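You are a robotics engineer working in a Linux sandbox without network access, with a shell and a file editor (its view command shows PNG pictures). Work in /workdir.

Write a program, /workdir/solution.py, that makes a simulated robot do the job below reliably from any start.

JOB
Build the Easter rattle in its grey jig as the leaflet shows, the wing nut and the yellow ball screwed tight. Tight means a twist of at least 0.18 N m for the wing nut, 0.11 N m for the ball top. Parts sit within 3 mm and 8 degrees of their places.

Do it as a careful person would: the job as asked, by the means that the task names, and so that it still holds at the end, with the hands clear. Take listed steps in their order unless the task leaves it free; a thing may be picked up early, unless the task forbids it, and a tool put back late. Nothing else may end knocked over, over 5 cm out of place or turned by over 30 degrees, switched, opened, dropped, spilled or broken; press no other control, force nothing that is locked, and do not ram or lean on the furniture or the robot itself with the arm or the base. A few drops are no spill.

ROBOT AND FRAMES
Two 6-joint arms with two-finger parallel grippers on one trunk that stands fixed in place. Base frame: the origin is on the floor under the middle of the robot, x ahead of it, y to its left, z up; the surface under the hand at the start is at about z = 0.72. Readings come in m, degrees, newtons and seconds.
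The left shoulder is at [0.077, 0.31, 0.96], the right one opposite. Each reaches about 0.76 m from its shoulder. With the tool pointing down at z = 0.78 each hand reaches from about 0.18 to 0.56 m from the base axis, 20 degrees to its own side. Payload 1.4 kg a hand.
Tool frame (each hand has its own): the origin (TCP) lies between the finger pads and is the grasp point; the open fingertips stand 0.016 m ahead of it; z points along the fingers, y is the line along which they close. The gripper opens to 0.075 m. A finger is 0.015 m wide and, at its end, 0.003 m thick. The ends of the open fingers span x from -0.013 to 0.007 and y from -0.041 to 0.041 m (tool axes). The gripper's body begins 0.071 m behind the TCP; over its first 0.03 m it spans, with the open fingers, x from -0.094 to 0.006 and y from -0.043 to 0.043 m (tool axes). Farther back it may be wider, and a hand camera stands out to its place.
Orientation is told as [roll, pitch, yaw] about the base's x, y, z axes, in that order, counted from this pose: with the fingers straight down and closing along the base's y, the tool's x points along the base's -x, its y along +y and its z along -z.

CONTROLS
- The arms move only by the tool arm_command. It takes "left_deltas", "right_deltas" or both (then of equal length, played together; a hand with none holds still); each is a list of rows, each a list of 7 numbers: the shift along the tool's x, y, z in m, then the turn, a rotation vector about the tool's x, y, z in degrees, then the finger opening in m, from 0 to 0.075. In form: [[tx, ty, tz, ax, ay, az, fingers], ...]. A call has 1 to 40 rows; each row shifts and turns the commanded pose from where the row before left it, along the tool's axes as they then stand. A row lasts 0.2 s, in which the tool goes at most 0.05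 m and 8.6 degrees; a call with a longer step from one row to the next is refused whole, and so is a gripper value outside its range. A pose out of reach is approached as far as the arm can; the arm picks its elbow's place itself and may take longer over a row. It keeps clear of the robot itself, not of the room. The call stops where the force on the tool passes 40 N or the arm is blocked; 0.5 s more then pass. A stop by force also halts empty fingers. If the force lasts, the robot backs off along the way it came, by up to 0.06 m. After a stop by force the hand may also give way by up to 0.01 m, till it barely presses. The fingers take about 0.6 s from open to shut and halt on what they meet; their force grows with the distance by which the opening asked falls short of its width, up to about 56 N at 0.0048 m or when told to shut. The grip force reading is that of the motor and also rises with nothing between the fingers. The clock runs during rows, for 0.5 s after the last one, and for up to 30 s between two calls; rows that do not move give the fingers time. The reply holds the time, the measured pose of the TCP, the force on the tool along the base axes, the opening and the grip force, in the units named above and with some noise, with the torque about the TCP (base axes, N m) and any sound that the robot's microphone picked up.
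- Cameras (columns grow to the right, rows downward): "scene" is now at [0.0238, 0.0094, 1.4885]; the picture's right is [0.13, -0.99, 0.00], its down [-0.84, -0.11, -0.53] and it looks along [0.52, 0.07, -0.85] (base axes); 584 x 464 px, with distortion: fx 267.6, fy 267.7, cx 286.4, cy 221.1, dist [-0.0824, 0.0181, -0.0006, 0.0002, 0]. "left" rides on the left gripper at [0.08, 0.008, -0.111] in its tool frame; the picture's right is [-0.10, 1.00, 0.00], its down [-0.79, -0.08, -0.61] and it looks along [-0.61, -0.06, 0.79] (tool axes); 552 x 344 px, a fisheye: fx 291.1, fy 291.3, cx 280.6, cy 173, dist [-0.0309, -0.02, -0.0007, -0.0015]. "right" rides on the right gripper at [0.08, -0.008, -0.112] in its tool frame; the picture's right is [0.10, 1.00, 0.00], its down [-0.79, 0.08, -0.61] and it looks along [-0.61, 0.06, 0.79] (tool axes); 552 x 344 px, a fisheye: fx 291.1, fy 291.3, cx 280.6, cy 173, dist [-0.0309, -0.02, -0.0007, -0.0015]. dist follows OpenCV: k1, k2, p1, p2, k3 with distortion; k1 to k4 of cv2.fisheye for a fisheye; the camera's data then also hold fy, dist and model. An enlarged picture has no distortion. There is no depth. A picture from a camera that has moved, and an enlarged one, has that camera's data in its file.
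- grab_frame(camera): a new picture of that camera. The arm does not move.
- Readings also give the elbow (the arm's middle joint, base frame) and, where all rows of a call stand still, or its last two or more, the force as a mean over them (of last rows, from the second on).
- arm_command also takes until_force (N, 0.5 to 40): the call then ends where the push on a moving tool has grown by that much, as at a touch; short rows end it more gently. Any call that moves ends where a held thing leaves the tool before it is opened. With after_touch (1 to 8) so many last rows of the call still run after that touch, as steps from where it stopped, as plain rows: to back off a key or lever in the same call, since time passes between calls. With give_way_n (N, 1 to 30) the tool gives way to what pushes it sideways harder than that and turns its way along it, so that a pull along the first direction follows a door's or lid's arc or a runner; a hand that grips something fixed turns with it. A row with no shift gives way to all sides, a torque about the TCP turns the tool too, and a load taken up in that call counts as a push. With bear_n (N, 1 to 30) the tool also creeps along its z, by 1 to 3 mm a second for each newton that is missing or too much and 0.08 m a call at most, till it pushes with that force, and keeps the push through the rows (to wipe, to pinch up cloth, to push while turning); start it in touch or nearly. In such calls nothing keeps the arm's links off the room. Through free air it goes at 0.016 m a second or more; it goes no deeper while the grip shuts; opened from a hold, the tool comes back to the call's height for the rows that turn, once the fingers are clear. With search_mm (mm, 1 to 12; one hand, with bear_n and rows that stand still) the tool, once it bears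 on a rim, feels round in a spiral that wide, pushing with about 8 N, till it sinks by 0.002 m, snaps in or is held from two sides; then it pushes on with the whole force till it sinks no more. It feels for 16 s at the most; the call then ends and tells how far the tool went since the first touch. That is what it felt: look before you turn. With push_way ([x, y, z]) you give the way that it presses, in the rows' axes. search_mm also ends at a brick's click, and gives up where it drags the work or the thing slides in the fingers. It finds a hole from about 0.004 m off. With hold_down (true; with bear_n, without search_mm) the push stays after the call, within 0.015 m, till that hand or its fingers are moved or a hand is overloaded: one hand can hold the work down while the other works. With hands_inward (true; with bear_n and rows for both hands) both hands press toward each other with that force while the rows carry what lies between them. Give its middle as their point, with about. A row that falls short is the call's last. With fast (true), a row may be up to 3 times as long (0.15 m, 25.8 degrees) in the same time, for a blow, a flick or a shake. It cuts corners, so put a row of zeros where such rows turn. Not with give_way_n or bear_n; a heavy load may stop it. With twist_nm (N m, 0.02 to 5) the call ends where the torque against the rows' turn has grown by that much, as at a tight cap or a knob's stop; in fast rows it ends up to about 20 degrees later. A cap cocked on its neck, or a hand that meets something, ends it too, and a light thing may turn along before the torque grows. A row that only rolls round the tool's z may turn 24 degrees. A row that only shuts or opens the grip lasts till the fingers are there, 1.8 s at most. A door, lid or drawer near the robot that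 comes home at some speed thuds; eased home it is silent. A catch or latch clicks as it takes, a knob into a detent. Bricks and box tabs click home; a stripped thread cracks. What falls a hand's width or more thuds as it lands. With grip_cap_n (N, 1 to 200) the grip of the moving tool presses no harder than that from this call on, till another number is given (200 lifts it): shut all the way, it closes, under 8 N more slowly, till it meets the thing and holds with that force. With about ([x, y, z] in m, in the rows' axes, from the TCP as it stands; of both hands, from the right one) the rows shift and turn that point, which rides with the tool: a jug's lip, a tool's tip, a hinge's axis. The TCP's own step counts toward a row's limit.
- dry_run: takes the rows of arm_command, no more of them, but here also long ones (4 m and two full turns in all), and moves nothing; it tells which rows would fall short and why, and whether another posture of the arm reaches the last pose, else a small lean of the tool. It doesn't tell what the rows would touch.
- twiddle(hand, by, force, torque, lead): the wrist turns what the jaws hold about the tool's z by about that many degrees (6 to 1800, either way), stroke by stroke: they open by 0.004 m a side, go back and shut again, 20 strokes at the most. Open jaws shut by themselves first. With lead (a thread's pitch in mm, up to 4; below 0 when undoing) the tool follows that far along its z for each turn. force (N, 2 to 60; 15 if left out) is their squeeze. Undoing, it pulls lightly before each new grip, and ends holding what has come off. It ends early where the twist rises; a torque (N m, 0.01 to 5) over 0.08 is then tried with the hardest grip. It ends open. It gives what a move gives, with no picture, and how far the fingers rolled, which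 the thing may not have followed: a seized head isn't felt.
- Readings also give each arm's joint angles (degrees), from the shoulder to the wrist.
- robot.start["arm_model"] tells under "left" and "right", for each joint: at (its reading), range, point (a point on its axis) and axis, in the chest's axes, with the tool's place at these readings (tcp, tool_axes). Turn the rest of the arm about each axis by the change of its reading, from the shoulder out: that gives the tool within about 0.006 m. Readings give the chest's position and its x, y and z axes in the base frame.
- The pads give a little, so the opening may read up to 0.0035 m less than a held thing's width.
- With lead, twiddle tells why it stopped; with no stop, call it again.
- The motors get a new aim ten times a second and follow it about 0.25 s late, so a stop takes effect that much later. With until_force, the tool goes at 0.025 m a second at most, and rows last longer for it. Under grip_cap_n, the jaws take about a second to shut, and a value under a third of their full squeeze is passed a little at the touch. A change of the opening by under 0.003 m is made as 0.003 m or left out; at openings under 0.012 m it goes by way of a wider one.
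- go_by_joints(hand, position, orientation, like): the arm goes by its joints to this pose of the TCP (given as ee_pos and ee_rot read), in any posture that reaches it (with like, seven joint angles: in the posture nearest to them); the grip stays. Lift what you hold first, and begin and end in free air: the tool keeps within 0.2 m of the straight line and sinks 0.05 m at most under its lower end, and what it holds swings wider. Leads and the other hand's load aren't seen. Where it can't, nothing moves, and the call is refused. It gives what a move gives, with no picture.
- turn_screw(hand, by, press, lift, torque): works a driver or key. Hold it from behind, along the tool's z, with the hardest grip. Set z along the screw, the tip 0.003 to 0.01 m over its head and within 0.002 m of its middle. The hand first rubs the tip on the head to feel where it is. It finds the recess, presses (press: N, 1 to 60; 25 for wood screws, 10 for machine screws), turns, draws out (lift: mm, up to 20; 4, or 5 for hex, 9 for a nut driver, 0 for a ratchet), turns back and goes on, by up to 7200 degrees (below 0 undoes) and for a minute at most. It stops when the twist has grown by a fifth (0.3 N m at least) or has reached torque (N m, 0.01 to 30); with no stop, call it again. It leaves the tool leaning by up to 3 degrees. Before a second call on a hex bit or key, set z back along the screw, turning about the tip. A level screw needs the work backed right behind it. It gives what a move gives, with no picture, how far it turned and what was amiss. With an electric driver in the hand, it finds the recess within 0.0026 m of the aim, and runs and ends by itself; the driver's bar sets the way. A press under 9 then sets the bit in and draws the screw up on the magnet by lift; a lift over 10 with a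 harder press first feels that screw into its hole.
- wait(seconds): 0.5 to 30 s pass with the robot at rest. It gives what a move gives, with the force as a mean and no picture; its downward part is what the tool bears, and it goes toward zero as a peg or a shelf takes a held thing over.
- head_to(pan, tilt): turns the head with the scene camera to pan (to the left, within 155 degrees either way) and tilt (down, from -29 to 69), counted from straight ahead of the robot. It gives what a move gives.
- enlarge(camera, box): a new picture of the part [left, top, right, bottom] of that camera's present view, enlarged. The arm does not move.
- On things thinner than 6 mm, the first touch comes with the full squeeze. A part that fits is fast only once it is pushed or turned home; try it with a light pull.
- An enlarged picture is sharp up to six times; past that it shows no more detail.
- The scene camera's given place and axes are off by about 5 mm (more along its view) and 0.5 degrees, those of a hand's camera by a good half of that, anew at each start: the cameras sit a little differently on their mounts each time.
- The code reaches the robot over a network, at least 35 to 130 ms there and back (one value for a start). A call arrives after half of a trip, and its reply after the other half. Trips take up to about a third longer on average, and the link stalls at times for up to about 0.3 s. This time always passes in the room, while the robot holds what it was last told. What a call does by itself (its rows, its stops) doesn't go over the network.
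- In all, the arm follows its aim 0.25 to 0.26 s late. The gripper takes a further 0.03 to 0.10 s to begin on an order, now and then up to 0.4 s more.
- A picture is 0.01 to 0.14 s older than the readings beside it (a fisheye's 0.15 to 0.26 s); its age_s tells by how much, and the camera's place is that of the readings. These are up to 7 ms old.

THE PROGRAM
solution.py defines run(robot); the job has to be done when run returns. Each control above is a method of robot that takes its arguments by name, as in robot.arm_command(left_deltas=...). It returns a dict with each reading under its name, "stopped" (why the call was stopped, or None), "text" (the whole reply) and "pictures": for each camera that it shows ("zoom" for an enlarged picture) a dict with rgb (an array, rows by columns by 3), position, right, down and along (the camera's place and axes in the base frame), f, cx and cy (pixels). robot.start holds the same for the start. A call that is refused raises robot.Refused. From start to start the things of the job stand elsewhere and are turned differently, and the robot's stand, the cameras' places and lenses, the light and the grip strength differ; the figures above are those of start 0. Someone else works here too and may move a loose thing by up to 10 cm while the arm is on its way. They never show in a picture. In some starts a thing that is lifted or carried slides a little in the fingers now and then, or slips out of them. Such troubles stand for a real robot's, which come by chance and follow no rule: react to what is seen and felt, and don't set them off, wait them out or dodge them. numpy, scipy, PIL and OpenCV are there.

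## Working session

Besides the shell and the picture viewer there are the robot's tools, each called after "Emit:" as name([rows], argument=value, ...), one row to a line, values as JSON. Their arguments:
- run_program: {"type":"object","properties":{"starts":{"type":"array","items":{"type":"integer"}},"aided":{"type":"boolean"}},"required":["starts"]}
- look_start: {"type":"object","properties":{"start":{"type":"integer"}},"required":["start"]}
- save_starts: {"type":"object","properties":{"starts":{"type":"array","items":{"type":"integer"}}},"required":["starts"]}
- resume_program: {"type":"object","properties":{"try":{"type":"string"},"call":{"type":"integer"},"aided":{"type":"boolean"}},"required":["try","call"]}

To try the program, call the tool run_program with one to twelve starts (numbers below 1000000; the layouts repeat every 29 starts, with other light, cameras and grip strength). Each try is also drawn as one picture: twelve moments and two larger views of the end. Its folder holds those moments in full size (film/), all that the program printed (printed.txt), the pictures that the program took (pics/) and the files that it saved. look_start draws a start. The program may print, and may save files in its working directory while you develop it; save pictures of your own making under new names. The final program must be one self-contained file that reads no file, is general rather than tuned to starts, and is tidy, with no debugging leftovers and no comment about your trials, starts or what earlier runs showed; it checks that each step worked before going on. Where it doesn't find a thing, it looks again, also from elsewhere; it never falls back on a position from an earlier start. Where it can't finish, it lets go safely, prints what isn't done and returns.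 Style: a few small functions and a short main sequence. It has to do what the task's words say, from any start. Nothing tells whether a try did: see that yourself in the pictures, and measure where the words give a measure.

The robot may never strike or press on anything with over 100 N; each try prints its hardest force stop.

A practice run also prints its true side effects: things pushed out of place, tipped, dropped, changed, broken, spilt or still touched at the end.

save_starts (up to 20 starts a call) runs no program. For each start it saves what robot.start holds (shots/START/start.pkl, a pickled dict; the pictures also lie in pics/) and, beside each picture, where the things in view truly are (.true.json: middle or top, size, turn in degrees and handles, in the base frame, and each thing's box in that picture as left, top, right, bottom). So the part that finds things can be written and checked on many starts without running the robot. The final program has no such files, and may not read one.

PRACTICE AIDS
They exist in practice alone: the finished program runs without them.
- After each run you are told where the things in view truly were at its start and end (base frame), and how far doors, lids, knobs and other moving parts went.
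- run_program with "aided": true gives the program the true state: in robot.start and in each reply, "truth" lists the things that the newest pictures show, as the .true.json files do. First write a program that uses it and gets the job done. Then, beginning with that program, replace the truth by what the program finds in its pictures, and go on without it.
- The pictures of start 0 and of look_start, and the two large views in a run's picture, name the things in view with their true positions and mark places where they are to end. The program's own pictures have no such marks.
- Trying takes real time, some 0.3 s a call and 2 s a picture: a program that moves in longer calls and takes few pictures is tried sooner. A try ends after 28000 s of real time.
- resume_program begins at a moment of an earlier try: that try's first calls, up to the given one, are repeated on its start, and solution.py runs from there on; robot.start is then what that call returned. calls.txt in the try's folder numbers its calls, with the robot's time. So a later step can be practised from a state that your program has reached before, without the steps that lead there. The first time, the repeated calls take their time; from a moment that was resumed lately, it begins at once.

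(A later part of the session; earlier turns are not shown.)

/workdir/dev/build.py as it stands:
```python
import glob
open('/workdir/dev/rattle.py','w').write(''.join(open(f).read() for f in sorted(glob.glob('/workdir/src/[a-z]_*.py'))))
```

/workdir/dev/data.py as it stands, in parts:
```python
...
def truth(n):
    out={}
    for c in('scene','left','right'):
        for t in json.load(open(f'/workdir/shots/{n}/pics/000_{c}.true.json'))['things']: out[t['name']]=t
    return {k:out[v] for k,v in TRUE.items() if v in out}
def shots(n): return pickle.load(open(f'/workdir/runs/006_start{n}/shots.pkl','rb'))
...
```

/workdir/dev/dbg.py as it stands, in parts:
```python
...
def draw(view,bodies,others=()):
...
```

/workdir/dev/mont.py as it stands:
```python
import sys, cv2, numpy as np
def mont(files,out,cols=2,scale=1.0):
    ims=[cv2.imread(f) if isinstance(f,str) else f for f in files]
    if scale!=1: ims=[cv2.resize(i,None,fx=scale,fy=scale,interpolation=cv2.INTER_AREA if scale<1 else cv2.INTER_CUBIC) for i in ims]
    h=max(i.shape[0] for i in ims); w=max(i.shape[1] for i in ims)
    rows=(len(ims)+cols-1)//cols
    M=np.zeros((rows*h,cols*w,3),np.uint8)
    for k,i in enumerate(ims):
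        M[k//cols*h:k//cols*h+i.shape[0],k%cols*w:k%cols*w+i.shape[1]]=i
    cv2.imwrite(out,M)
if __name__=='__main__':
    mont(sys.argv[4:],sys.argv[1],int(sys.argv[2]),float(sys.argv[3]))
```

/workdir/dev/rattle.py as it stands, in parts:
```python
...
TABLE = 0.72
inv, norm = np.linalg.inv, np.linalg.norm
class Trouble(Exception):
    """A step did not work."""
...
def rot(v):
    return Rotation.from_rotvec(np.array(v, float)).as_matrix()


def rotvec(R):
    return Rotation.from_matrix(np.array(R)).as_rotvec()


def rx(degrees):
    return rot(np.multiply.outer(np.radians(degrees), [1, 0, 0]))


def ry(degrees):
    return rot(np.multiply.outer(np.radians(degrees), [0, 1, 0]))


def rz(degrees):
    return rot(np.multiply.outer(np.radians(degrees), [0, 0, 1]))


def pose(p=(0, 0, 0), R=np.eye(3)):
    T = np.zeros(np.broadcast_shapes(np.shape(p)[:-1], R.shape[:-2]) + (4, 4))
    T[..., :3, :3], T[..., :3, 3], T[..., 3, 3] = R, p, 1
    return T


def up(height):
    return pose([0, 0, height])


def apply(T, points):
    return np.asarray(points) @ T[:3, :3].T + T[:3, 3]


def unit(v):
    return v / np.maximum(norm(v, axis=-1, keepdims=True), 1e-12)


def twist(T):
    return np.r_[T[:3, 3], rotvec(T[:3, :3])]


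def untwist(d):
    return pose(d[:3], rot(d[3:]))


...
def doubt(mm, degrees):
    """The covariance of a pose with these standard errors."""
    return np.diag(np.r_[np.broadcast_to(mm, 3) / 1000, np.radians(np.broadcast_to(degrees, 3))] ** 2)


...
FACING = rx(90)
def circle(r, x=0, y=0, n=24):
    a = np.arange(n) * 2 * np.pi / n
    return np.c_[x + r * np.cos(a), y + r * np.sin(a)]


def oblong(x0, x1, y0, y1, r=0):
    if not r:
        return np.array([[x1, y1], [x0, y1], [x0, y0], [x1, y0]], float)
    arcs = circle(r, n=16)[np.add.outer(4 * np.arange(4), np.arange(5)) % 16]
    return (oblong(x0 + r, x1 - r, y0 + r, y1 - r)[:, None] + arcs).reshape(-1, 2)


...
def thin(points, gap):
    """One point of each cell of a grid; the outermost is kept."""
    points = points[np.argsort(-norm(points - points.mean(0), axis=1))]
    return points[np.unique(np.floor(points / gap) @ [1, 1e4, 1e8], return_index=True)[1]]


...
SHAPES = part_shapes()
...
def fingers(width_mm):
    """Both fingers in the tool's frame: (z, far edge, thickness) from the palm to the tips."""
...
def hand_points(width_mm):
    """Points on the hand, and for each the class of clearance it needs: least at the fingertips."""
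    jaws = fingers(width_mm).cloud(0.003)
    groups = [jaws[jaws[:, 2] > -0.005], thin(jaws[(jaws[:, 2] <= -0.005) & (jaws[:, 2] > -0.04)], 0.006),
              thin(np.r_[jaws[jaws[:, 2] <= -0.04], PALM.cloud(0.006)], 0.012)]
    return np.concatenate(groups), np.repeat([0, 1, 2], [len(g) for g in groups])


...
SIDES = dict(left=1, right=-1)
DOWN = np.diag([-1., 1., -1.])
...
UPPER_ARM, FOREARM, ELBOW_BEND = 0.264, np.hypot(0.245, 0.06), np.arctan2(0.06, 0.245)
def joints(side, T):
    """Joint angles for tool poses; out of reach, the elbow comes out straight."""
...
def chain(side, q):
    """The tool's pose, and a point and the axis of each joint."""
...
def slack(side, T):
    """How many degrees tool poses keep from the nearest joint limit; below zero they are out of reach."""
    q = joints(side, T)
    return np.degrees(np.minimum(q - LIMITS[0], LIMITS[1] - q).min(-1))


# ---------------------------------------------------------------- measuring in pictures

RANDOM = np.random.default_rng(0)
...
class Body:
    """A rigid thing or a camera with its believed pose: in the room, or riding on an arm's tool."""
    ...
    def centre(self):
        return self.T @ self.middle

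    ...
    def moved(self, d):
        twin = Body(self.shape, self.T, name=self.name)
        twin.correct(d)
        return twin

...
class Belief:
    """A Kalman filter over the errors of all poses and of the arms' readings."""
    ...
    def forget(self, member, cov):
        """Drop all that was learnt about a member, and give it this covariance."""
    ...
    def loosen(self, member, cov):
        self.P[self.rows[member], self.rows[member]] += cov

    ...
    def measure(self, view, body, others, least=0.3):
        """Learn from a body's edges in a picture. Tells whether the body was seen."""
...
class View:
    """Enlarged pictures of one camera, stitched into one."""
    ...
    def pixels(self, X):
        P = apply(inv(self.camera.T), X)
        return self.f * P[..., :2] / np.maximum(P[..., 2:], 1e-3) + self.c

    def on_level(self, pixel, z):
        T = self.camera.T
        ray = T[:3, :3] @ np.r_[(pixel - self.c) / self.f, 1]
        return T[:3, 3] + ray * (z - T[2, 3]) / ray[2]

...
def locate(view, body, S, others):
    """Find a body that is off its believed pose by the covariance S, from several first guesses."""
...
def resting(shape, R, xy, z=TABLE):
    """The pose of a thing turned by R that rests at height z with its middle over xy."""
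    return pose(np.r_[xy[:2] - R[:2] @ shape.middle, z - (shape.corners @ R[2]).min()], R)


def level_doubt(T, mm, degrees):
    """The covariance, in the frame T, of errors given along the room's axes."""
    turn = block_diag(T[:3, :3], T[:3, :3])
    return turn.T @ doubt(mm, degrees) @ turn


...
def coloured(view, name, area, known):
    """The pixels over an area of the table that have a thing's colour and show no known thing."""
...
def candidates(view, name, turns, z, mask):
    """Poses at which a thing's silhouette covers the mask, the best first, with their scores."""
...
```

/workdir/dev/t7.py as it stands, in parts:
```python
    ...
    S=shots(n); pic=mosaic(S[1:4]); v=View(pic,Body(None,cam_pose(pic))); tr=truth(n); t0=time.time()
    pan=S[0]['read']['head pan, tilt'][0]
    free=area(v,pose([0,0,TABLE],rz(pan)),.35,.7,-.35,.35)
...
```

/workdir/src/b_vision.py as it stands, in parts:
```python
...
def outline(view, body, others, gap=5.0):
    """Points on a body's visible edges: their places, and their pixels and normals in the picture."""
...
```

View /tmp/a.png

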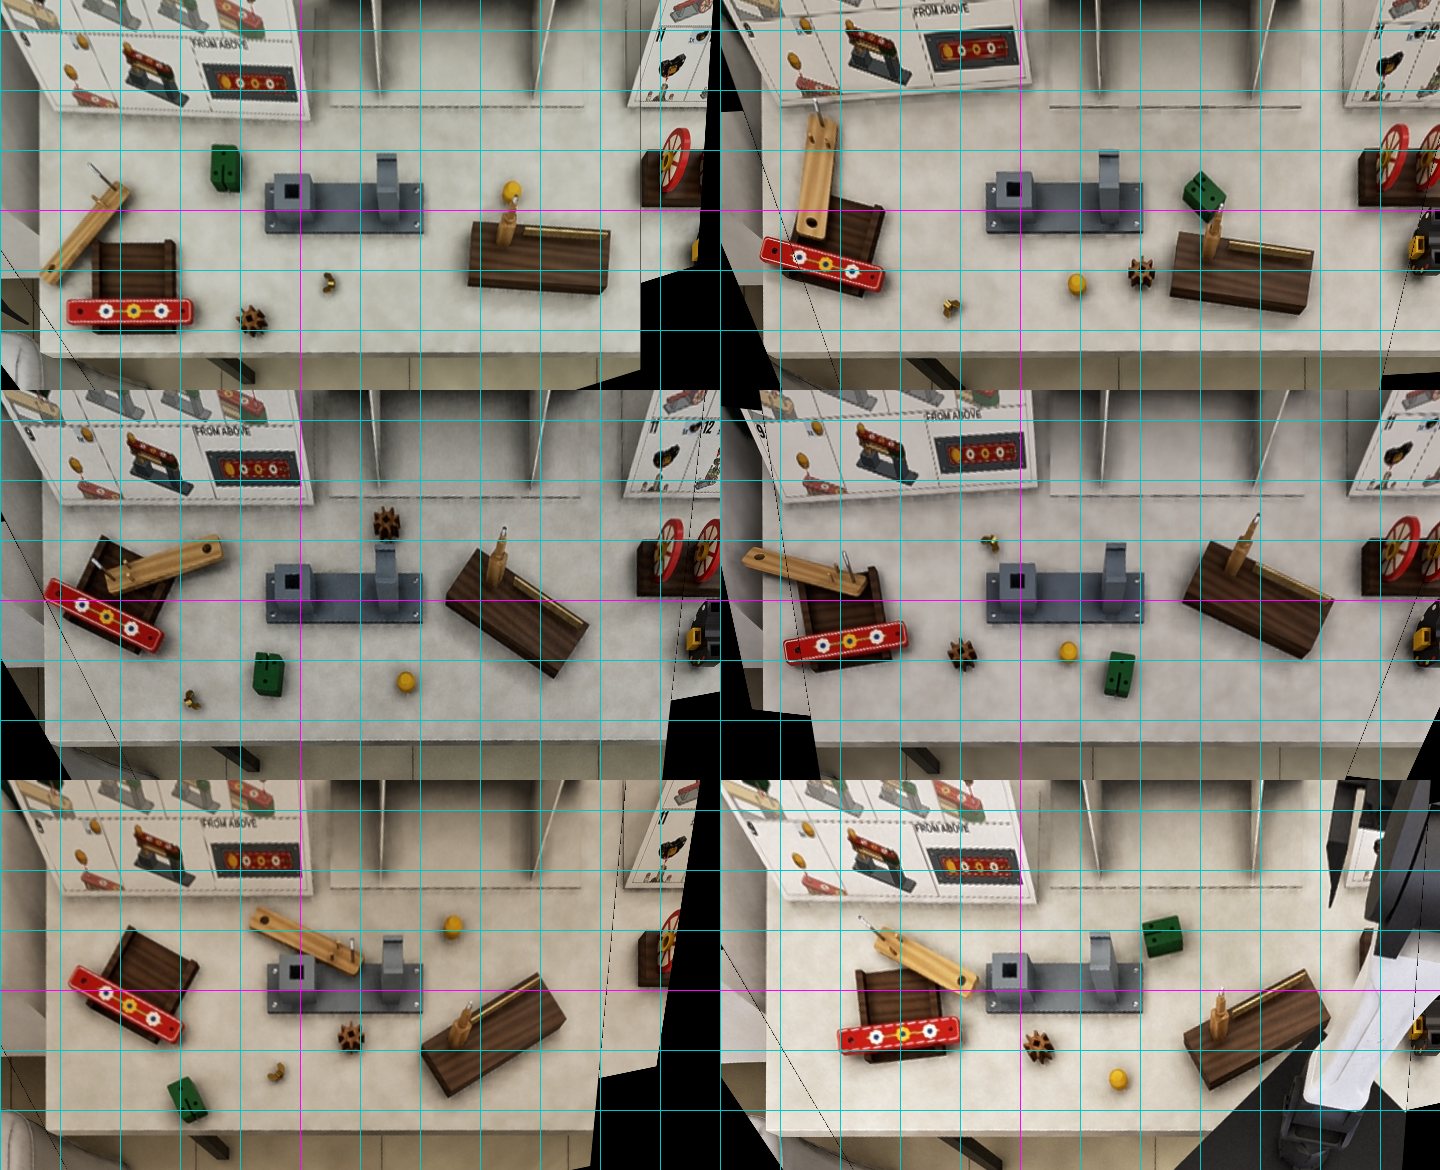

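```bash
cd /workdir/src; cat > c_plan.py <<'E'


# ---------------------------------------------------------------- planning grasps

WORK_AREA = np.c_[oblong(-0.46, 0.58, -0.25, 0.2), np.zeros(4)]  # in the jig's frame
SAFE_HEIGHT = TABLE + 0.17
PAD = np.array([0.0025, 0, 0.012])  # the point of the finger pads that is laid on a grip point


class Ground:
    """Height maps of what stands on the table, widened for each class of hand points."""
    CLEARANCES = ((2, 0.0008), (2, 0.003), (7, 0.005))  # sideways in mm, upward in m

    def __init__(self, frame, bodies, surroundings=True):
        self.back = pose([0.6, 0.5, 0]) @ inv(frame)
        height = np.zeros((1400, 900), np.float32)
        if surroundings:
            height[1160:, 300:] = 0.14
            height = np.maximum(height, np.float32(np.clip((np.arange(900) - 650) * 0.004, 0, 0.3)))
        for body in bodies:
            i, j, z = self.cells(self.back @ body.T, body.shape.cloud(0.0012))
            np.maximum.at(height, (i, j), np.float32(z))
        self.maps = np.array([cv2.dilate(height, np.ones((2 * r + 1, 2 * r + 1))) + lift for r, lift in self.CLEARANCES])

    @staticmethod
    def cells(T, points):
        x, y, z = np.moveaxis(np.float32(T[..., :3, :3]) @ np.float32(points.T) + np.float32(T[..., :3, 3:]), -2, 0)
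        return np.int32(x * 1000).clip(0, 1399), np.int32(y * 1000).clip(0, 899), z

    def room(self, T, points, classes):
        """The least height to spare under points that ride with each of the poses T."""
        i, j, z = self.cells(self.back @ T, points)
        return (z - self.maps[classes, i, j]).min(-1)

    def admits(self, tools, widths, extra):
        """Whether the hand is clear at each tool pose, with its jaws wider than the grip by extra (mm)."""
        clear = np.zeros(len(tools), bool)
        for width in np.unique(widths):
            for k in np.array_split(np.flatnonzero(widths == width), len(tools) // 500 + 1):
                clear[k] = self.room(tools[k], *hand_points(min(width + extra, 75))) > 0
        return clear


def grip_points(name):
    """Where to grip a part: (x, z, direction of closing, width, cost), in mm and degrees."""
    if name in ('plain', 'painted'):
        return [(x, z, 90, 40, abs(x - 80) / 40 + max(z - 4, 0) / 5) for x in range(20, 160, 15) for z in (4, 5.7, 7.2)]
    if name == 'handle':
        return [(0, z, a, w, c) for z, w, c in ((36, 22, 1), (50, 22, 0), (58, 22, 0.2), (92, 10, 1.5)) for a in (0, 90)]
    if name == 'cog':
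        return [(0, z, a, 44, z / 20) for z in (10, 15, 19) for a in np.arange(22.5, 180, 45)]
    if name == 'block':
        return [(x, z, 90, 40, abs(x - 150) / 20 + z / 20) for x in (138, 150, 162) for z in (12, 18)]
    if name == 'reed':
        return [(x, z, 90, 3, abs(x) / 30 + z / 20) for x in (-30, -15, 0, 15) for z in (12, 17)]
    if name == 'nut':
        return [(0, 12, 0, 32, 0), (0, 8, 90, 13, 1)]
    return [(0, 11, a, 30, 0) for a in range(0, 180, 15)]


@functools.lru_cache(None)
def grasps(name):
    """All tool poses in a part's frame that grip it, with their widths and costs."""
    tools, widths, costs = [], [], []
    for x, z, closing, width, cost in grip_points(name):
        R = np.concatenate([rz(closing + flip) @ ry(np.arange(0, 360, 5)) for flip in (-90, 90)])
        tools.append(pose(np.array([x, 0, z]) / 1000 - R @ PAD, R))
        widths += [width] * len(R)
        costs += [cost] * len(R)
    return np.concatenate(tools), np.array(widths), np.array(costs, float)


def strain(side, tools):
    """A cost for tool poses that lean far or come near a joint limit; infinite out of reach."""
    spare = slack(side, tools)
    lean = np.degrees(np.arccos(-tools[..., 2, 2].clip(-1, 1)))
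    backward = np.degrees(np.arcsin(tools[..., 2, 0].clip(0, 1)))
    cost = ((lean - 15) / 30) ** 2 + backward / 20 + np.maximum(15 - spare, 0) / 8
    return np.where((spare > 0) & (lean < 80), cost, np.inf)


def grasp_costs(side, name, poses, ground, among=None):
    """The cost of each grasp for holding a part at all these poses; the first is where the jaws work."""
    tools, widths, _ = grasps(name)
    cost = np.full(len(tools), np.inf)
    k = np.flatnonzero((poses[0] @ tools)[:, 2, 2] < -0.17) if among is None else among
    cost[k] = np.max([strain(side, T @ tools[k]) for T in poses], axis=0)
    for T, extra in [(poses[0], 12), (poses[0], 1), *[(T, 12) for T in poses[2:]]]:
        k = np.flatnonzero(np.isfinite(cost))
        cost[k[~ground.admits(T @ tools[k], widths[k], extra)]] = np.inf
    return cost


@functools.lru_cache(None)
def clear_of_itself(name):
    """Which grasps keep the hand off the rest of the part."""
    tools, widths, _ = grasps(name)
    cloud = SHAPES[name].cloud(0.002)
    clear = np.ones(len(tools), bool)
    for k, (T, width) in enumerate(zip(inv(tools), widths)):
        x, y, z = apply(T, cloud).T * 1000
        in_palm = (z < -55) & (x < 13) & (x > -102) & (abs(y) < 50)
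        in_finger = (abs(y) > width / 2 + 1.5) & (z < 17) & (x < 8) & (x > z - 23)
        at_camera = norm([x - 87, y, z + 120], axis=0) < 30
        clear[k] = not (in_palm | in_finger | at_camera).any()
    return clear


def stopovers(name, jig):
    """Poses on the table in front of the jig at which a part can be set down to be gripped anew."""
    shape = SHAPES[name]
    leans = [rx(a) for a in (0, 10, -10, 20, -20)] if name == 'nut' else [np.eye(3)]
    poses = []
    for lean, yaw in itertools.product(leans, rz(np.arange(0, 360, 15))):
        T = resting(shape, yaw @ lean, np.zeros(2), 0)
        front = apply(T, shape.corners)[:, 1].min()
        poses += [jig @ pose([x, y, 0]) @ T for x in np.arange(-0.24, 0.45, 0.04) for y in (-0.18, -0.14, -0.1)
                  if y + front > -0.22]
    return np.array(poses)


def best_stopover(name, jig, ground, fetch, deliver):
    """The cheapest (side, grasp, pose) for setting a part down between a grasp of fetch and one of deliver."""
    tools, widths, _ = grasps(name)
    spots, shape = stopovers(name, jig), SHAPES[name]
    footprint = thin(shape.cloud(0.002), 0.005)
    raised = up(0.0065) @ spots
    spots = spots[np.all([ground.room(pose(d) @ raised, footprint, 2) > 0
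                          for d in ([.01, .01, 0], [-.01, .01, 0], [.01, -.01, 0], [-.01, -.01, 0])], axis=0)]
    bare = Ground(jig, [], surroundings=False)

    def options(costs):
        """For each spot the best cost, side and grasp."""
        best = np.tile([np.inf, 0, 0], (len(spots), 1))
        for height in np.unique(spots[:, 2].round(4), axis=0):
            rows = np.flatnonzero((spots[:, 2].round(4) == height).all(1))
            for side, cost in costs.items():
                k = np.flatnonzero(np.isfinite(cost))
                k = k[bare.admits(spots[rows[0]] @ tools[k], widths[k], 12)]
                k = k[np.argsort(cost[k] + RANDOM.random(len(k)))[:25]]
                if len(k):
                    at = spots[rows, None] @ tools[k]
                    total = cost[k] + np.maximum(strain(side, at), strain(side, up(0.04) @ at))
                    found = np.c_[total.min(1), np.full(len(rows), side), k[total.argmin(1)]]
                    best[rows] = np.where(found[:, :1] < best[rows, :1], found, best[rows])
        return best

    first, second = options(fetch), options(deliver)
    total = first[:, 0] + np.minimum(second[:, 0], 50 + 10 * RANDOM.random(len(spots))) + 20 * (1 - spots[:, 2, 2])
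    for n in np.argsort(total)[:np.isfinite(total).sum()]:
        k = np.int32([first[n, 2], second[n, 2]] if np.isfinite(second[n, 0]) else [first[n, 2]])
        if ground.admits(spots[n] @ tools[k], widths[k], 14).all():
            return total[n], int(first[n, 1]), k[0], spots[n]
    return np.inf, 0, 0, None
E
cat > d_arm.py <<'E'


# ---------------------------------------------------------------- the arms

def tool_reading(reply, name):
    return pose(reply[name + '_ee_pos'], Rotation.from_euler('xyz', reply[name + '_ee_rot'], True).as_matrix() @ DOWN)


def camera_pose(picture):
    return pose(picture['position'], rot(rotvec(np.c_[picture['right'], picture['down'], picture['along']])))


def enlarged(robot, name, camera, points):
    """An enlarged picture of the part of a camera's view that holds these points."""
    lens, P = camera.lens, apply(inv(camera.T), points)
    off_axis = np.arctan2(norm(P[:, :2], axis=1), P[:, 2])[:, None]
    r = off_axis if lens['model'] == 'fisheye' else np.tan(off_axis.clip(0, 1))
    uv = lens['f'] * unit(P[:, :2]) * r * (1 + lens['dist'][0] * r ** 2 + lens['dist'][1] * r ** 4) + (lens['cx'], lens['cy'])
    size = np.array(lens['rgb'].shape[1::-1])
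    lo = uv.min(0).clip(0, size - 60)
    hi = uv.max(0).clip(lo + 60, size)
    return robot.enlarge(camera=name, box=[int(v) for v in (*lo, *hi)])['pictures']['zoom']


def rows_along(aim, poses, opening, stride=0.04):
    """Rows, rounded as the robot rounds them, that lead from the aim through the poses; and the aim at their end."""
    rows = []
    for T in poses:
        d = twist(inv(aim) @ T)
        count = max(int(np.ceil(max(norm(d[:3]) / stride, np.degrees(norm(d[3:])) / 8.2))), 1)
        for left in range(count, 0, -1):
            d = twist(inv(aim) @ T) / left
            shift, turn = d[:3].round(4), np.degrees(d[3:]).round(2)
            rows.append([*shift.tolist(), *turn.tolist(), opening])
            aim = aim @ pose(shift, rot(np.radians(turn)))
    return rows, aim


class Arm:
    """An arm: `aim` is the commanded pose, `read` the reading, and `tool` the believed true pose.

    Its errors are six joint offsets, six joints' give under gravity, and a shift and turn of its base.
    """

    def __init__(self, robot, name, belief):
        self.robot, self.name, self.side, self.belief = robot, name, SIDES[name], belief
        self.errors, self.held, self.opening = np.zeros(16), None, 0.075
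        self.reply = robot.start
        self.aim = self.read = tool_reading(robot.start, name)
        self.mount = inv(self.read) @ camera_pose(robot.start['pictures'][name])
        self.camera = Body(None, self.mount, self)
        self.camera.lens = robot.start['pictures'][name]
        belief.forget(self.camera, doubt(3.5, 0.3))
        belief.forget(self, np.diag(np.r_[np.radians([1.5] * 6 + [0.01, 0.3, 0.4, 0.8, 0.8, 0.8]), [0.008] * 3, 0.01] ** 2))
        self.correct(0)

    @property
    def width(self):
        return self.reply[self.name + '_width']

    @property
    def jaws(self):
        return Body(fingers(round(self.width * 1000, 1)), np.eye(4), self, 'fingers')

    @property
    def base(self):
        return pose(self.errors[12:15], rot([0, 0, self.errors[15]]))

    def loads(self, q):
        """The torque of the arm's weight on each joint."""
        T, points, axes = chain(self.side, q)
        places = [points[1], points[1:3].mean(0), points[2:4].mean(0), points[3], points[5], apply(T, [-0.03, 0, -0.1])]
        weights = np.outer([0, 1.4, 1.0, 0.4, 0.4, 0.8], [0, 0, -9.81])
        return np.array([np.cross(places[j:] - points[j], weights[j:]).sum(0) @ axes[j] for j in range(6)])

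    def correct(self, d):
        self.errors = self.errors + d
        q = joints(self.side, self.read)
        self.load = self.loads(q)
        T, self.points, self.axes = chain(self.side, q + self.errors[:6] + self.errors[6:12] * self.load)
        self.tool = self.base @ T

    def motion(self):
        turns = np.c_[np.cross(self.points, self.axes), self.axes].T
        return np.c_[turns, turns * self.load, np.eye(6)[:, [0, 1, 2, 5]]]

    def reading_at(self, T):
        """What the arm will read when its tool truly is at T."""
        q = joints(self.side, inv(self.base) @ T)
        q = q - self.errors[:6] - self.errors[6:12] * self.loads(q)
        q[2] = max(q[2], ELBOW_BEND + 0.08)
        return chain(self.side, q)[0]

    def note(self, read):
        """Take a new reading; the farther the arm went, the less its errors are known."""
        d = twist(inv(self.read) @ read)
        way = min(norm(d[:3]) / 0.15 + norm(d[3:]), 1.5)
        self.belief.loosen(self, np.diag(np.r_[np.radians([0.1] * 3 + [0.2] * 3), np.zeros(10)] ** 2) * (way + 0.03))
        self.read = read
        self.correct(0)

    def send(self, aims, stride=0.04, rest=0, **options):
        """Lead the aim through poses. Tells why the robot stopped early, if it did."""
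        rows, self.aim = rows_along(self.aim, aims, self.opening, stride)
        rows += [[0] * 6 + [self.opening]] * rest
        for k in range(0, len(rows), 40):
            self.reply = self.robot.arm_command(**{self.name + '_deltas': rows[k:k + 40]}, **options)
            self.note(tool_reading(self.reply, self.name))
            if self.reply['stopped']:
                self.aim = self.read
                return self.reply['stopped']

    def follow(self, poses, stride=0.04):
        stopped = self.send([self.reading_at(T) for T in poses], stride, rest=1)
        if stopped:
            raise Trouble(f'the {self.name} arm was stopped: {stopped}')

    def go(self, T, stride=0.02):
        """Go in a straight line."""
        d = twist(inv(self.tool) @ T)
        count = int(norm(d[:3]) / 0.02) + 1
        self.follow([self.tool @ untwist(d * k / count) for k in range(1, count + 1)], stride)

    def eased(self, T, gain=1.0):
        """The aim that takes up the way from the tool to T, but leads the arm by a few mm only."""
        lead = twist(inv(self.read) @ self.aim) + gain * twist(inv(self.read) @ self.reading_at(T))
        shift = self.read[:3, :3] @ lead[:3]
        shift = np.r_[shift[:2] * min(1, 0.004 / (norm(shift[:2]) + 1e-9)), shift[2].clip(-0.009, 0.009)]
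        return pose(shift) @ self.read @ pose(R=rot(lead[3:] * min(1, 0.04 / (norm(lead[3:]) + 1e-9))))

    def settle(self, T, within=0.001):
        """Work off what the joints' friction has left of the way to T."""
        for _ in range(4):
            if norm((self.tool - T)[:3, 3]) < within:
                break
            self.send([self.eased(T, 0.8)], rest=1)

    def set_jaws(self, opening):
        self.opening = float(np.clip(opening, 0, 0.075))
        self.send([], rest=1)

    def riders(self):
        """Points on the hand and on what it holds, in the tool's frame."""
        points = thin(hand_points(75)[0], 0.015)
        return np.r_[points, apply(self.held.local, thin(self.held.shape.cloud(0.002), 0.008))] if self.held else points

    def above(self, T, points):
        """T, raised toward the safe height as far as the arm reaches."""
        need = max(SAFE_HEIGHT - apply(T, points)[:, 2].min(), 0)
        raised = pose(np.outer(np.linspace(0, need, 12), [0, 0, 1])) @ T
        return raised[max(np.cumprod(slack(self.side, raised) > -3).sum() - 1, 0)]

    def travel(self, T, ground):
        """Rise, swing over everything on the table, and come down to T."""
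        points = self.riders()
        start, end = self.above(self.tool, points), self.above(T, points)
        a, b = joints(self.side, start), joints(self.side, end)
        share = np.linspace(0, 1, int(np.degrees(abs(b - a).max()) / 6) + 3)
        for tuck in np.radians([0, 15, 30, 45]):
            path = []
            for q in a + np.outer(share, b - a) + np.outer(np.sin(np.pi * share), [0, -0.6, 1, -0.4, 0, 0]) * tuck:
                while apply(chain(self.side, q)[0], points)[:, 2].min() < SAFE_HEIGHT - 0.001:
                    q[1] -= 0.02
                path.append(chain(self.side, q)[0])
            if ground.room(np.array(path), points, 2).min() > 0.01:
                break
        self.go(start)
        self.follow([*path[:1] * 2, *path, *path[-1:], end])
        self.go(T)

    def park(self, pan, ground):
        """Leave the work area and the head camera's view."""
        R = rz(55 * self.side + pan / 2)
        T = pose([0.06, 0.3 * self.side, 0.97] + 0.25 * R[:, 0], R @ DOWN)
        if norm((self.tool - T)[:3, 3]) > 0.04:
            self.travel(T, ground)

    def view(self, points):
        picture = enlarged(self.robot, self.name, self.camera, points)
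        self.note(camera_pose(picture) @ inv(self.mount))
        return View([picture], self.camera)
E
cat > e_task.py <<'E'


# ---------------------------------------------------------------- the job

ORDER = ('handle', 'plain', 'cog', 'block', 'reed', 'painted', 'nut', 'ball')
SEATS = dict(  # what a part sits on, where (mm), from how high it is threaded on (mm), and its step of symmetry
    handle=('jig', (0, 0, 7.8), 38, 90), plain=('handle', (0, 0, 72), 54, 360), cog=('handle', (0, 0, 80.5), 45, 90),
    block=('plain', (0, 0, 8), 47, 360), reed=('block', (82.5, 0, 0), 26, 180), painted=('block', (0, 0, 25), 22, 360),
    nut=('plain', (166, 0, 41), 14, 15), ball=('handle', (0, 0, 114.2), 12, 15))
TIGHT = dict(nut=0.18, ball=0.11)
IN_RACK = dict(handle=pose([-0.06, 0.02, 0.006]), reed=pose([0.035, 0.03, 0.021]))
LEVEL = [1, 1, 0]


def around(points, margin):
    """The corners of boxes round points."""
    return (np.reshape(points, (-1, 1, 3)) + margin * np.array(list(itertools.product((-1, 1), repeat=3)))).reshape(-1, 3)


class Workshop:
    """The robot with what it knows of the table."""

    def __init__(self, robot):
        self.robot, self.belief = robot, Belief()
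        self.arms = {side: Arm(robot, name, self.belief) for name, side in SIDES.items()}
        self.head = Body(None, camera_pose(robot.start['pictures']['scene']))
        self.head.lens = robot.start['pictures']['scene']
        self.belief.forget(self.head, doubt((5, 5, 8), 0.5))
        self.pan = robot.start['head pan, tilt'][0]
        self.things, self.done = {}, []

    # ------------------------------------------------------------ knowing where things are

    def put(self, name, T, mm, degrees, arm=None):
        """Believe a thing to be at T, give or take so much along and about the room's axes."""
        body = self.things.setdefault(name, Body(SHAPES[name], T, name=name))
        body.arm, body.local = arm, inv(arm.tool) @ T if arm else T
        self.belief.forget(body, level_doubt(T, mm, degrees))
        return body

    def ground(self, *without):
        frame = self.things['jig'].T if 'jig' in self.things else pose([0.6, 0, TABLE], rz(self.pan - 90))
        return Ground(frame, [b for b in self.things.values() if b.name not in without and not b.arm])

    def park(self):
        for arm in self.arms.values():
            arm.park(self.pan, self.ground())

    def head_view(self, area, columns, rows):
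        """The head camera's view of a rectangle on the table, from several enlarged pictures."""
        steps = np.array([(area[3] - area[2]) / columns, (area[1] - area[2]) / rows])
        tiles = [area[2] + (oblong(0, 1, 0, 1) + at) @ steps for at in np.ndindex(columns, rows)]
        return View([enlarged(self.robot, 'scene', self.head, around(tile, 0.015)) for tile in tiles], self.head)

    def search(self, view, name, area):
        """Look for a thing all over an area. Tells whether it was found."""
        self.things.pop(name, None)
        known = list(self.things.values())
        step, span = dict(jig=(5, 360), plain=(6, 360), painted=(6, 360), rack=(6, 180), rest=(8, 180),
                          cog=(11.25, 90), ball=(360, 360)).get(name, (15, 360))
        turns = rz(np.arange(0, span, step)) @ (FACING if name == 'nut' else np.eye(3))
        z = TABLE + dict(painted=0.014, plain=0.007).get(name, 0)
        S = doubt((10, 3, 6), (12, 4, 3)) if name == 'plain' else None
        best = (0, None)
        for colour, body in candidates(view, name, turns, z, coloured(view, name, area, known))[:6]:
            edges, d, _ = locate(view, body, level_doubt(body.T, (3, 3, 2), (1, 1, step / 2)) if S is None else S, known)
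            best = max(best, (colour ** 0.5 * max(edges, 0) ** 2, body.moved(d).T), key=lambda b: b[0])
        self.score = best[0]
        if best[0] < 0.12:
            return False
        if name == 'plain':
            body = self.put(name, best[1], 4, 2)
        else:
            R = min(turns, key=lambda R: norm(R - best[1][:3, :3]))
            R = rot(rotvec(best[1][:3, :3] @ R.T) * [0, 0, 1]) @ R
            middle = apply(best[1], SHAPES[name].middle)
            T = resting(SHAPES[name], R, middle, z)
            T = resting(SHAPES[name], R, view.on_level(view.pixels(middle), apply(T, SHAPES[name].middle)[2]), z)
            body = self.put(name, T, (6, 6, 0.2), (0.1, 0.1, 2))
        return self.belief.measure(view, body, known)

    def search_rack(self, view):
        """The handle and the reed stand in the rack, whichever way round that lies."""
        names = [n for n in IN_RACK if n not in self.things]
        S, known = doubt((1.5, 1.5, 1), 1), list(self.things.values())
        ways = [self.things['rack'].T @ pose(R=R) for R in rz([0, 180])]
        rack = max(ways, key=lambda T: sum(locate(view, Body(SHAPES[n], T @ IN_RACK[n]), S, known)[0] for n in names))
        for name in names:
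            if not self.belief.measure(view, self.put(name, rack @ IN_RACK[name], (1.5, 1.5, 0.3), 0.7), known):
                del self.things[name]

    def survey(self):
        """Find the jig and everything that lies loose, with the arms out of the way."""
        self.park()
        if 'jig' not in self.things:
            area = apply(pose([0.55, 0, TABLE], rz(self.pan - 90)), np.c_[oblong(-0.35, 0.35, -0.2, 0.2), np.zeros(4)])
            if not self.search(self.head_view(area, 2, 1), 'jig', area):
                raise Trouble('the jig was not found')
        area = apply(self.things['jig'].T, WORK_AREA)
        view = self.head_view(area, 4, 2)
        self.things = {n: b for n, b in self.things.items() if n in ('jig', *self.done)}
        self.belief.measure(view, self.things['jig'], self.things.values())
        for name in ('painted', 'block', 'ball', 'rack', 'plain', 'rest', 'cog', 'nut'):
            if name not in self.done and self.search(view, name, area) and name == 'rack':
                self.search_rack(view)
        return view

    def look(self, arm, points, names):
        """Measure things in an enlarged picture of the hand camera. Gives the names of those seen."""
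        view = arm.view(points)
        bodies = {**self.things, 'fingers': arm.jaws}
        return [n for n in names if n in bodies and self.belief.measure(view, bodies[n], bodies.values())]

    def look_round(self, arm, name=None):
        """A wide look, to learn the arm's errors from the largest things in view."""
        names = sorted(self.things, key=lambda n: (n != 'jig', -SHAPES[n].size))
        return self.look(arm, apply(arm.camera.T, around([0, 0, 0.2], 0.08)), ['fingers', *names])

    def seats(self, name):
        """All poses at which a part is in its place."""
        base, offset, _, step = SEATS[name]
        T = self.things[base].T @ pose(np.array(offset) / 1000)
        if name in ('plain', 'painted'):
            T[:2, 3] = apply(self.things['handle'].T, [0, 0, 0.09])[:2]
        along = self.things['jig'].T if name == 'plain' else T
        return pose(T[:3, 3], rz(np.degrees(np.arctan2(along[1, 0], along[0, 0])) + np.arange(0, 360, step)))

    # ------------------------------------------------------------ moving parts

    def plan(self, name):
        """Choose (arm, grasp, pose to take the part to, whether that is its seat)."""
        T, ground = self.things[name].T, self.ground(name)
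        own = np.where(clear_of_itself(name), grasps(name)[2], np.inf)
        fetch = {s: own + grasp_costs(s, name, [T, up(0.04) @ T], ground) for s in self.arms}
        seats, entry = self.seats(name), up(SEATS[name][2] / 1000 + 0.006)
        turning = [pose(R=rz(a)) for a in (-45, -90)] if name in TIGHT else []
        at_seat = {s: np.array([grasp_costs(s, name, [G, entry @ G, *[G @ t for t in turning]], ground) for G in seats])
                   for s in self.arms}
        cost, side = min(((fetch[s] + at_seat[s]).min(), s) for s in self.arms)
        if cost > 6:
            deliver = {s: own + at_seat[s].min(0) for s in self.arms}
            other, first, k, spot = best_stopover(name, self.things['jig'].T, ground, fetch, deliver)
            if other < cost:
                return self.arms[first], k, spot, False
        if not np.isfinite(cost):
            raise Trouble(f'no grasp reaches the {name}')
        seat, k = np.unravel_index((fetch[side] + at_seat[side]).argmin(), at_seat[side].shape)
        return self.arms[side], k, seats[seat], True

    def pick(self, arm, name, k):
        part, grasp, width = self.things[name], grasps(name)[0][k], grasps(name)[1][k] / 1000
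        self.arms[-arm.side].park(self.pan, self.ground())
        arm.opening = min(width + 0.024, 0.075)
        arm.travel(arm.above(up(0.04) @ part.T @ grasp, np.array([[0, 0, -0.08]])), self.ground())
        self.look_round(arm)
        arm.opening = min(width + 0.012, 0.075)
        for height in (0.035, 0.015):
            arm.go(up(height) @ part.T @ grasp)
            self.belief.loosen(part, level_doubt(part.T, (1, 1, 0), (0, 0, 1)))
            if name not in self.look(arm, around(apply(part.T, part.shape.corners), 0.01), ['fingers', name]):
                raise Trouble(f'the {name} is not where it was')
        arm.go(up(0.001) @ part.T @ grasp, 0.005)
        arm.settle(part.T @ grasp)
        arm.set_jaws(0)
        if not -0.005 < arm.width - width < 0.003:
            raise Trouble(f'the jaws missed the {name}')
        arm.held = self.put(name, part.T, 1.2, 1.5, arm)
        arm.go(up(0.035) @ arm.tool, 0.006)
        self.watch(arm)

    def watch(self, arm, *names):
        """Measure the held part, and these things beside it."""
        part = arm.held
        self.belief.loosen(part, doubt(0.2, 0.4))
        points = around(apply(part.T, part.shape.corners), 0.012)
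        if part.name not in self.look(arm, points, [part.name, *names]):
            raise Trouble(f'the {part.name} does not show in the hand')

    def release(self, arm, mm, degrees):
        part, arm.held = arm.held, None
        self.put(part.name, part.T, mm, degrees)
        arm.set_jaws(max(arm.width + 0.013, 0.014))
        arm.go(up(0.03) @ arm.tool, 0.008)
E
cd ../dev; python build.py; cat > t9.py <<'E'
import time,pickle,sys
from rattle import *
import rattle as r, data, dbg
from mont import mont
np.set_printoptions(precision=3,suppress=True,linewidth=200)
class Fake:
    def __init__(s,n): s.start=pickle.load(open(f'/workdir/shots/{n}/start.pkl','rb')); s.S=data.shots(n)
def world(n):
    rb=Fake(n); w=Workshop(rb); w.park=lambda:None; w.head_view=lambda *a:View(rb.S[1:4],w.head); w.head.local=camera_pose(rb.S[1])
    w.scores={}; old=w.search
    def search(v,name,a): x=old(v,name,a); w.scores[name]=round(w.score,2); return x
    w.search=search; v=w.survey(); return w,v
if __name__=='__main__':
  ims=[];out={}
  for n in data.LAY:
    t0=time.time(); w,v=world(n); tr=data.truth(n); print(n,f'{time.time()-t0:.1f}s',' '.join(f'{k}:{x}' for k,x in w.scores.items()))
    ks=[k for k in tr if k in w.things]; E=np.array([w.things[k].centre[:3,3]-tr[k]['centre'] for k in ks])*1000; E-=np.median(E,0)*[1,1,0]
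    print('   ',' '.join(f"{k}{e.round().astype(int)}y{(np.degrees(np.arctan2(*w.things[k].T[1::-1,0]))-tr[k]['yaw']+180)%360-180:.0f}" for k,e in zip(ks,E) if k=='plain' or abs(e).max()>2.5),'tilt',round(np.degrees(np.arccos(w.things['plain'].T[2,2]))) if 'plain' in w.things else None,tr['plain']['tilt'],'missing',set(SHAPES)-set(w.things))
    ims.append(dbg.draw(v,list(w.things.values()))); out[n]={k:b.T for k,b in w.things.items()}
  pickle.dump(out,open('/tmp/found2.pkl','wb')); mont(ims,'/tmp/a.png',2,0.55)
E
python t9.py
```

```text
1 5.1s jig:0.65 painted:0.42 block:0.7 ball:0.33 rack:0.69 plain:0.47 rest:0.37 cog:0.37 nut:0.32
    handle[ 3 -1  0]y1 plain[-2  1  2]y-1 reed[3 0 0]y1 tilt 23 23 missing set()
2 5.0s jig:0.59 painted:0.42 block:0.76 ball:0.5 rack:0.79 plain:0.54 rest:0.28 cog:0.4 nut:0.36
    handle[5 0 0]y1 plain[-1  5 -5]y1 painted[-3  1  0]y1 reed[5 0 0]y1 ball[1 5 0]y-26 nut[-4 -1  0]y-1 rack[5 0 0]y-179 rest[-5  1  0]y-179 tilt 5 5 missing set()
3 4.6s jig:0.65 painted:0.44 block:0.69 ball:0.62 rack:0.8 plain:0.42 rest:0.21 cog:0.46 nut:0.34
    plain[ 15  10 -17]y-1 painted[4 1 0]y-1 tilt 25 20 missing set()
4 4.5s jig:0.62 painted:0.43 block:0.54 ball:0.59 rack:0.73 plain:0.64 rest:0.25 cog:0.33 nut:0.33
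    plain[ 5  3 -5]y0 tilt 1 0 missing set()
5 4.8s jig:0.6 painted:0.46 block:0.76 ball:0.48 rack:0.77 plain:0.58 rest:0.29 cog:0.32 nut:0.33
    plain[ 5  5 -8]y0 reed[ 3 -2  0]y-0 tilt 5 6 missing set()
6 4.8s jig:0.62 painted:0.47 block:0.82 ball:0.5 rack:0.72 plain:0.51 rest:0.36 cog:0.38 nut:0.26
    plain[0 1 0]y0 tilt 3 3 missing set()
7 5.0s jig:0.63 painted:0.42 block:0.68 ball:0.51 rack:0.77 plain:0.51 rest:0.33 cog:0.32 nut:0.28
    plain[ 3  3 -5]y1 tilt 5 7 missing set()
8 4.4s jig:0.52 painted:0.35 block:0.75 ball:0.45 rack:0.81 plain:0.38 rest:0.36 cog:0.29 nut:0.25
    plain[1 0 2]y1 tilt 3 2 missing set()
9 4.9s jig:0.57 painted:0.44 block:0.83 ball:0.54 rack:0.73 plain:0.62 rest:0.17 cog:0.43 nut:0.31
    handle[ 4 -1  0]y0 plain[-1  3 -4]y1 reed[ 4 -1  0]y0 rack[ 4 -1  0]y-180 rest[-3  0  0]y-180 tilt 0 0 missing set()
10 5.0s jig:0.66 painted:0.36 block:0.7 ball:0.47 rack:0.81 plain:0.48 rest:0.22 cog:0.34 nut:0.34
    plain[-1 -2  4]y-1 painted[3 1 0]y0 tilt 23 23 missing set()
12 4.8s jig:0.5 painted:0.42 block:0.68 ball:0.46 rack:0.73 plain:0.47 rest:0.48 cog:0.45 nut:0.37
    plain[ 1  1 -2]y1 tilt 5 5 missing set()
13 4.2s jig:0.49 painted:0.41 block:0.8 ball:0.49 rack:0.67 plain:0.47 rest:0.27 cog:0.37 nut:0
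    plain[ 14  -5 -12]y-0 painted[ 5 -3  0]y-0 reed[-3  2  0]y-0 rack[-3  2  0]y179 tilt 10 9 missing {'nut'}
```

```bash
cd /workdir/dev; python - <<'E'
from t9 import *
ims=[]
for n in (13,3,5,9):
    w,v=world(n); tr=data.truth(n)
    if n==13:
        print(apply(inv(w.things['jig'].T),tr['nut']['centre'])); c=v.pixels(np.array(tr['nut']['centre'])).astype(int); ims.append(cv2.resize(v.rgb[max(c[1]-50,0):c[1]+50,c[0]-60:c[0]+60,::-1],None,fx=4,fy=4))
    b=w.things['plain']; im=cv2.resize(v.rgb[...,::-1],None,fx=3,fy=3,interpolation=cv2.INTER_CUBIC)
    X,uv,nr=outline(v,b,[],2)
    for p in uv: cv2.circle(im,tuple(np.round((p+.5)*3-.5).astype(int)),1,(255,0,255),-1)
    lo=(uv.min(0)*3-20).clip(0).astype(int); hi=(uv.max(0)*3+20).astype(int); ims.append(im[lo[1]:hi[1],lo[0]:hi[0]])
mont(ims,'/tmp/a.png',3,0.9)
E
```

```text
[0.139 0.053 0.007]
```

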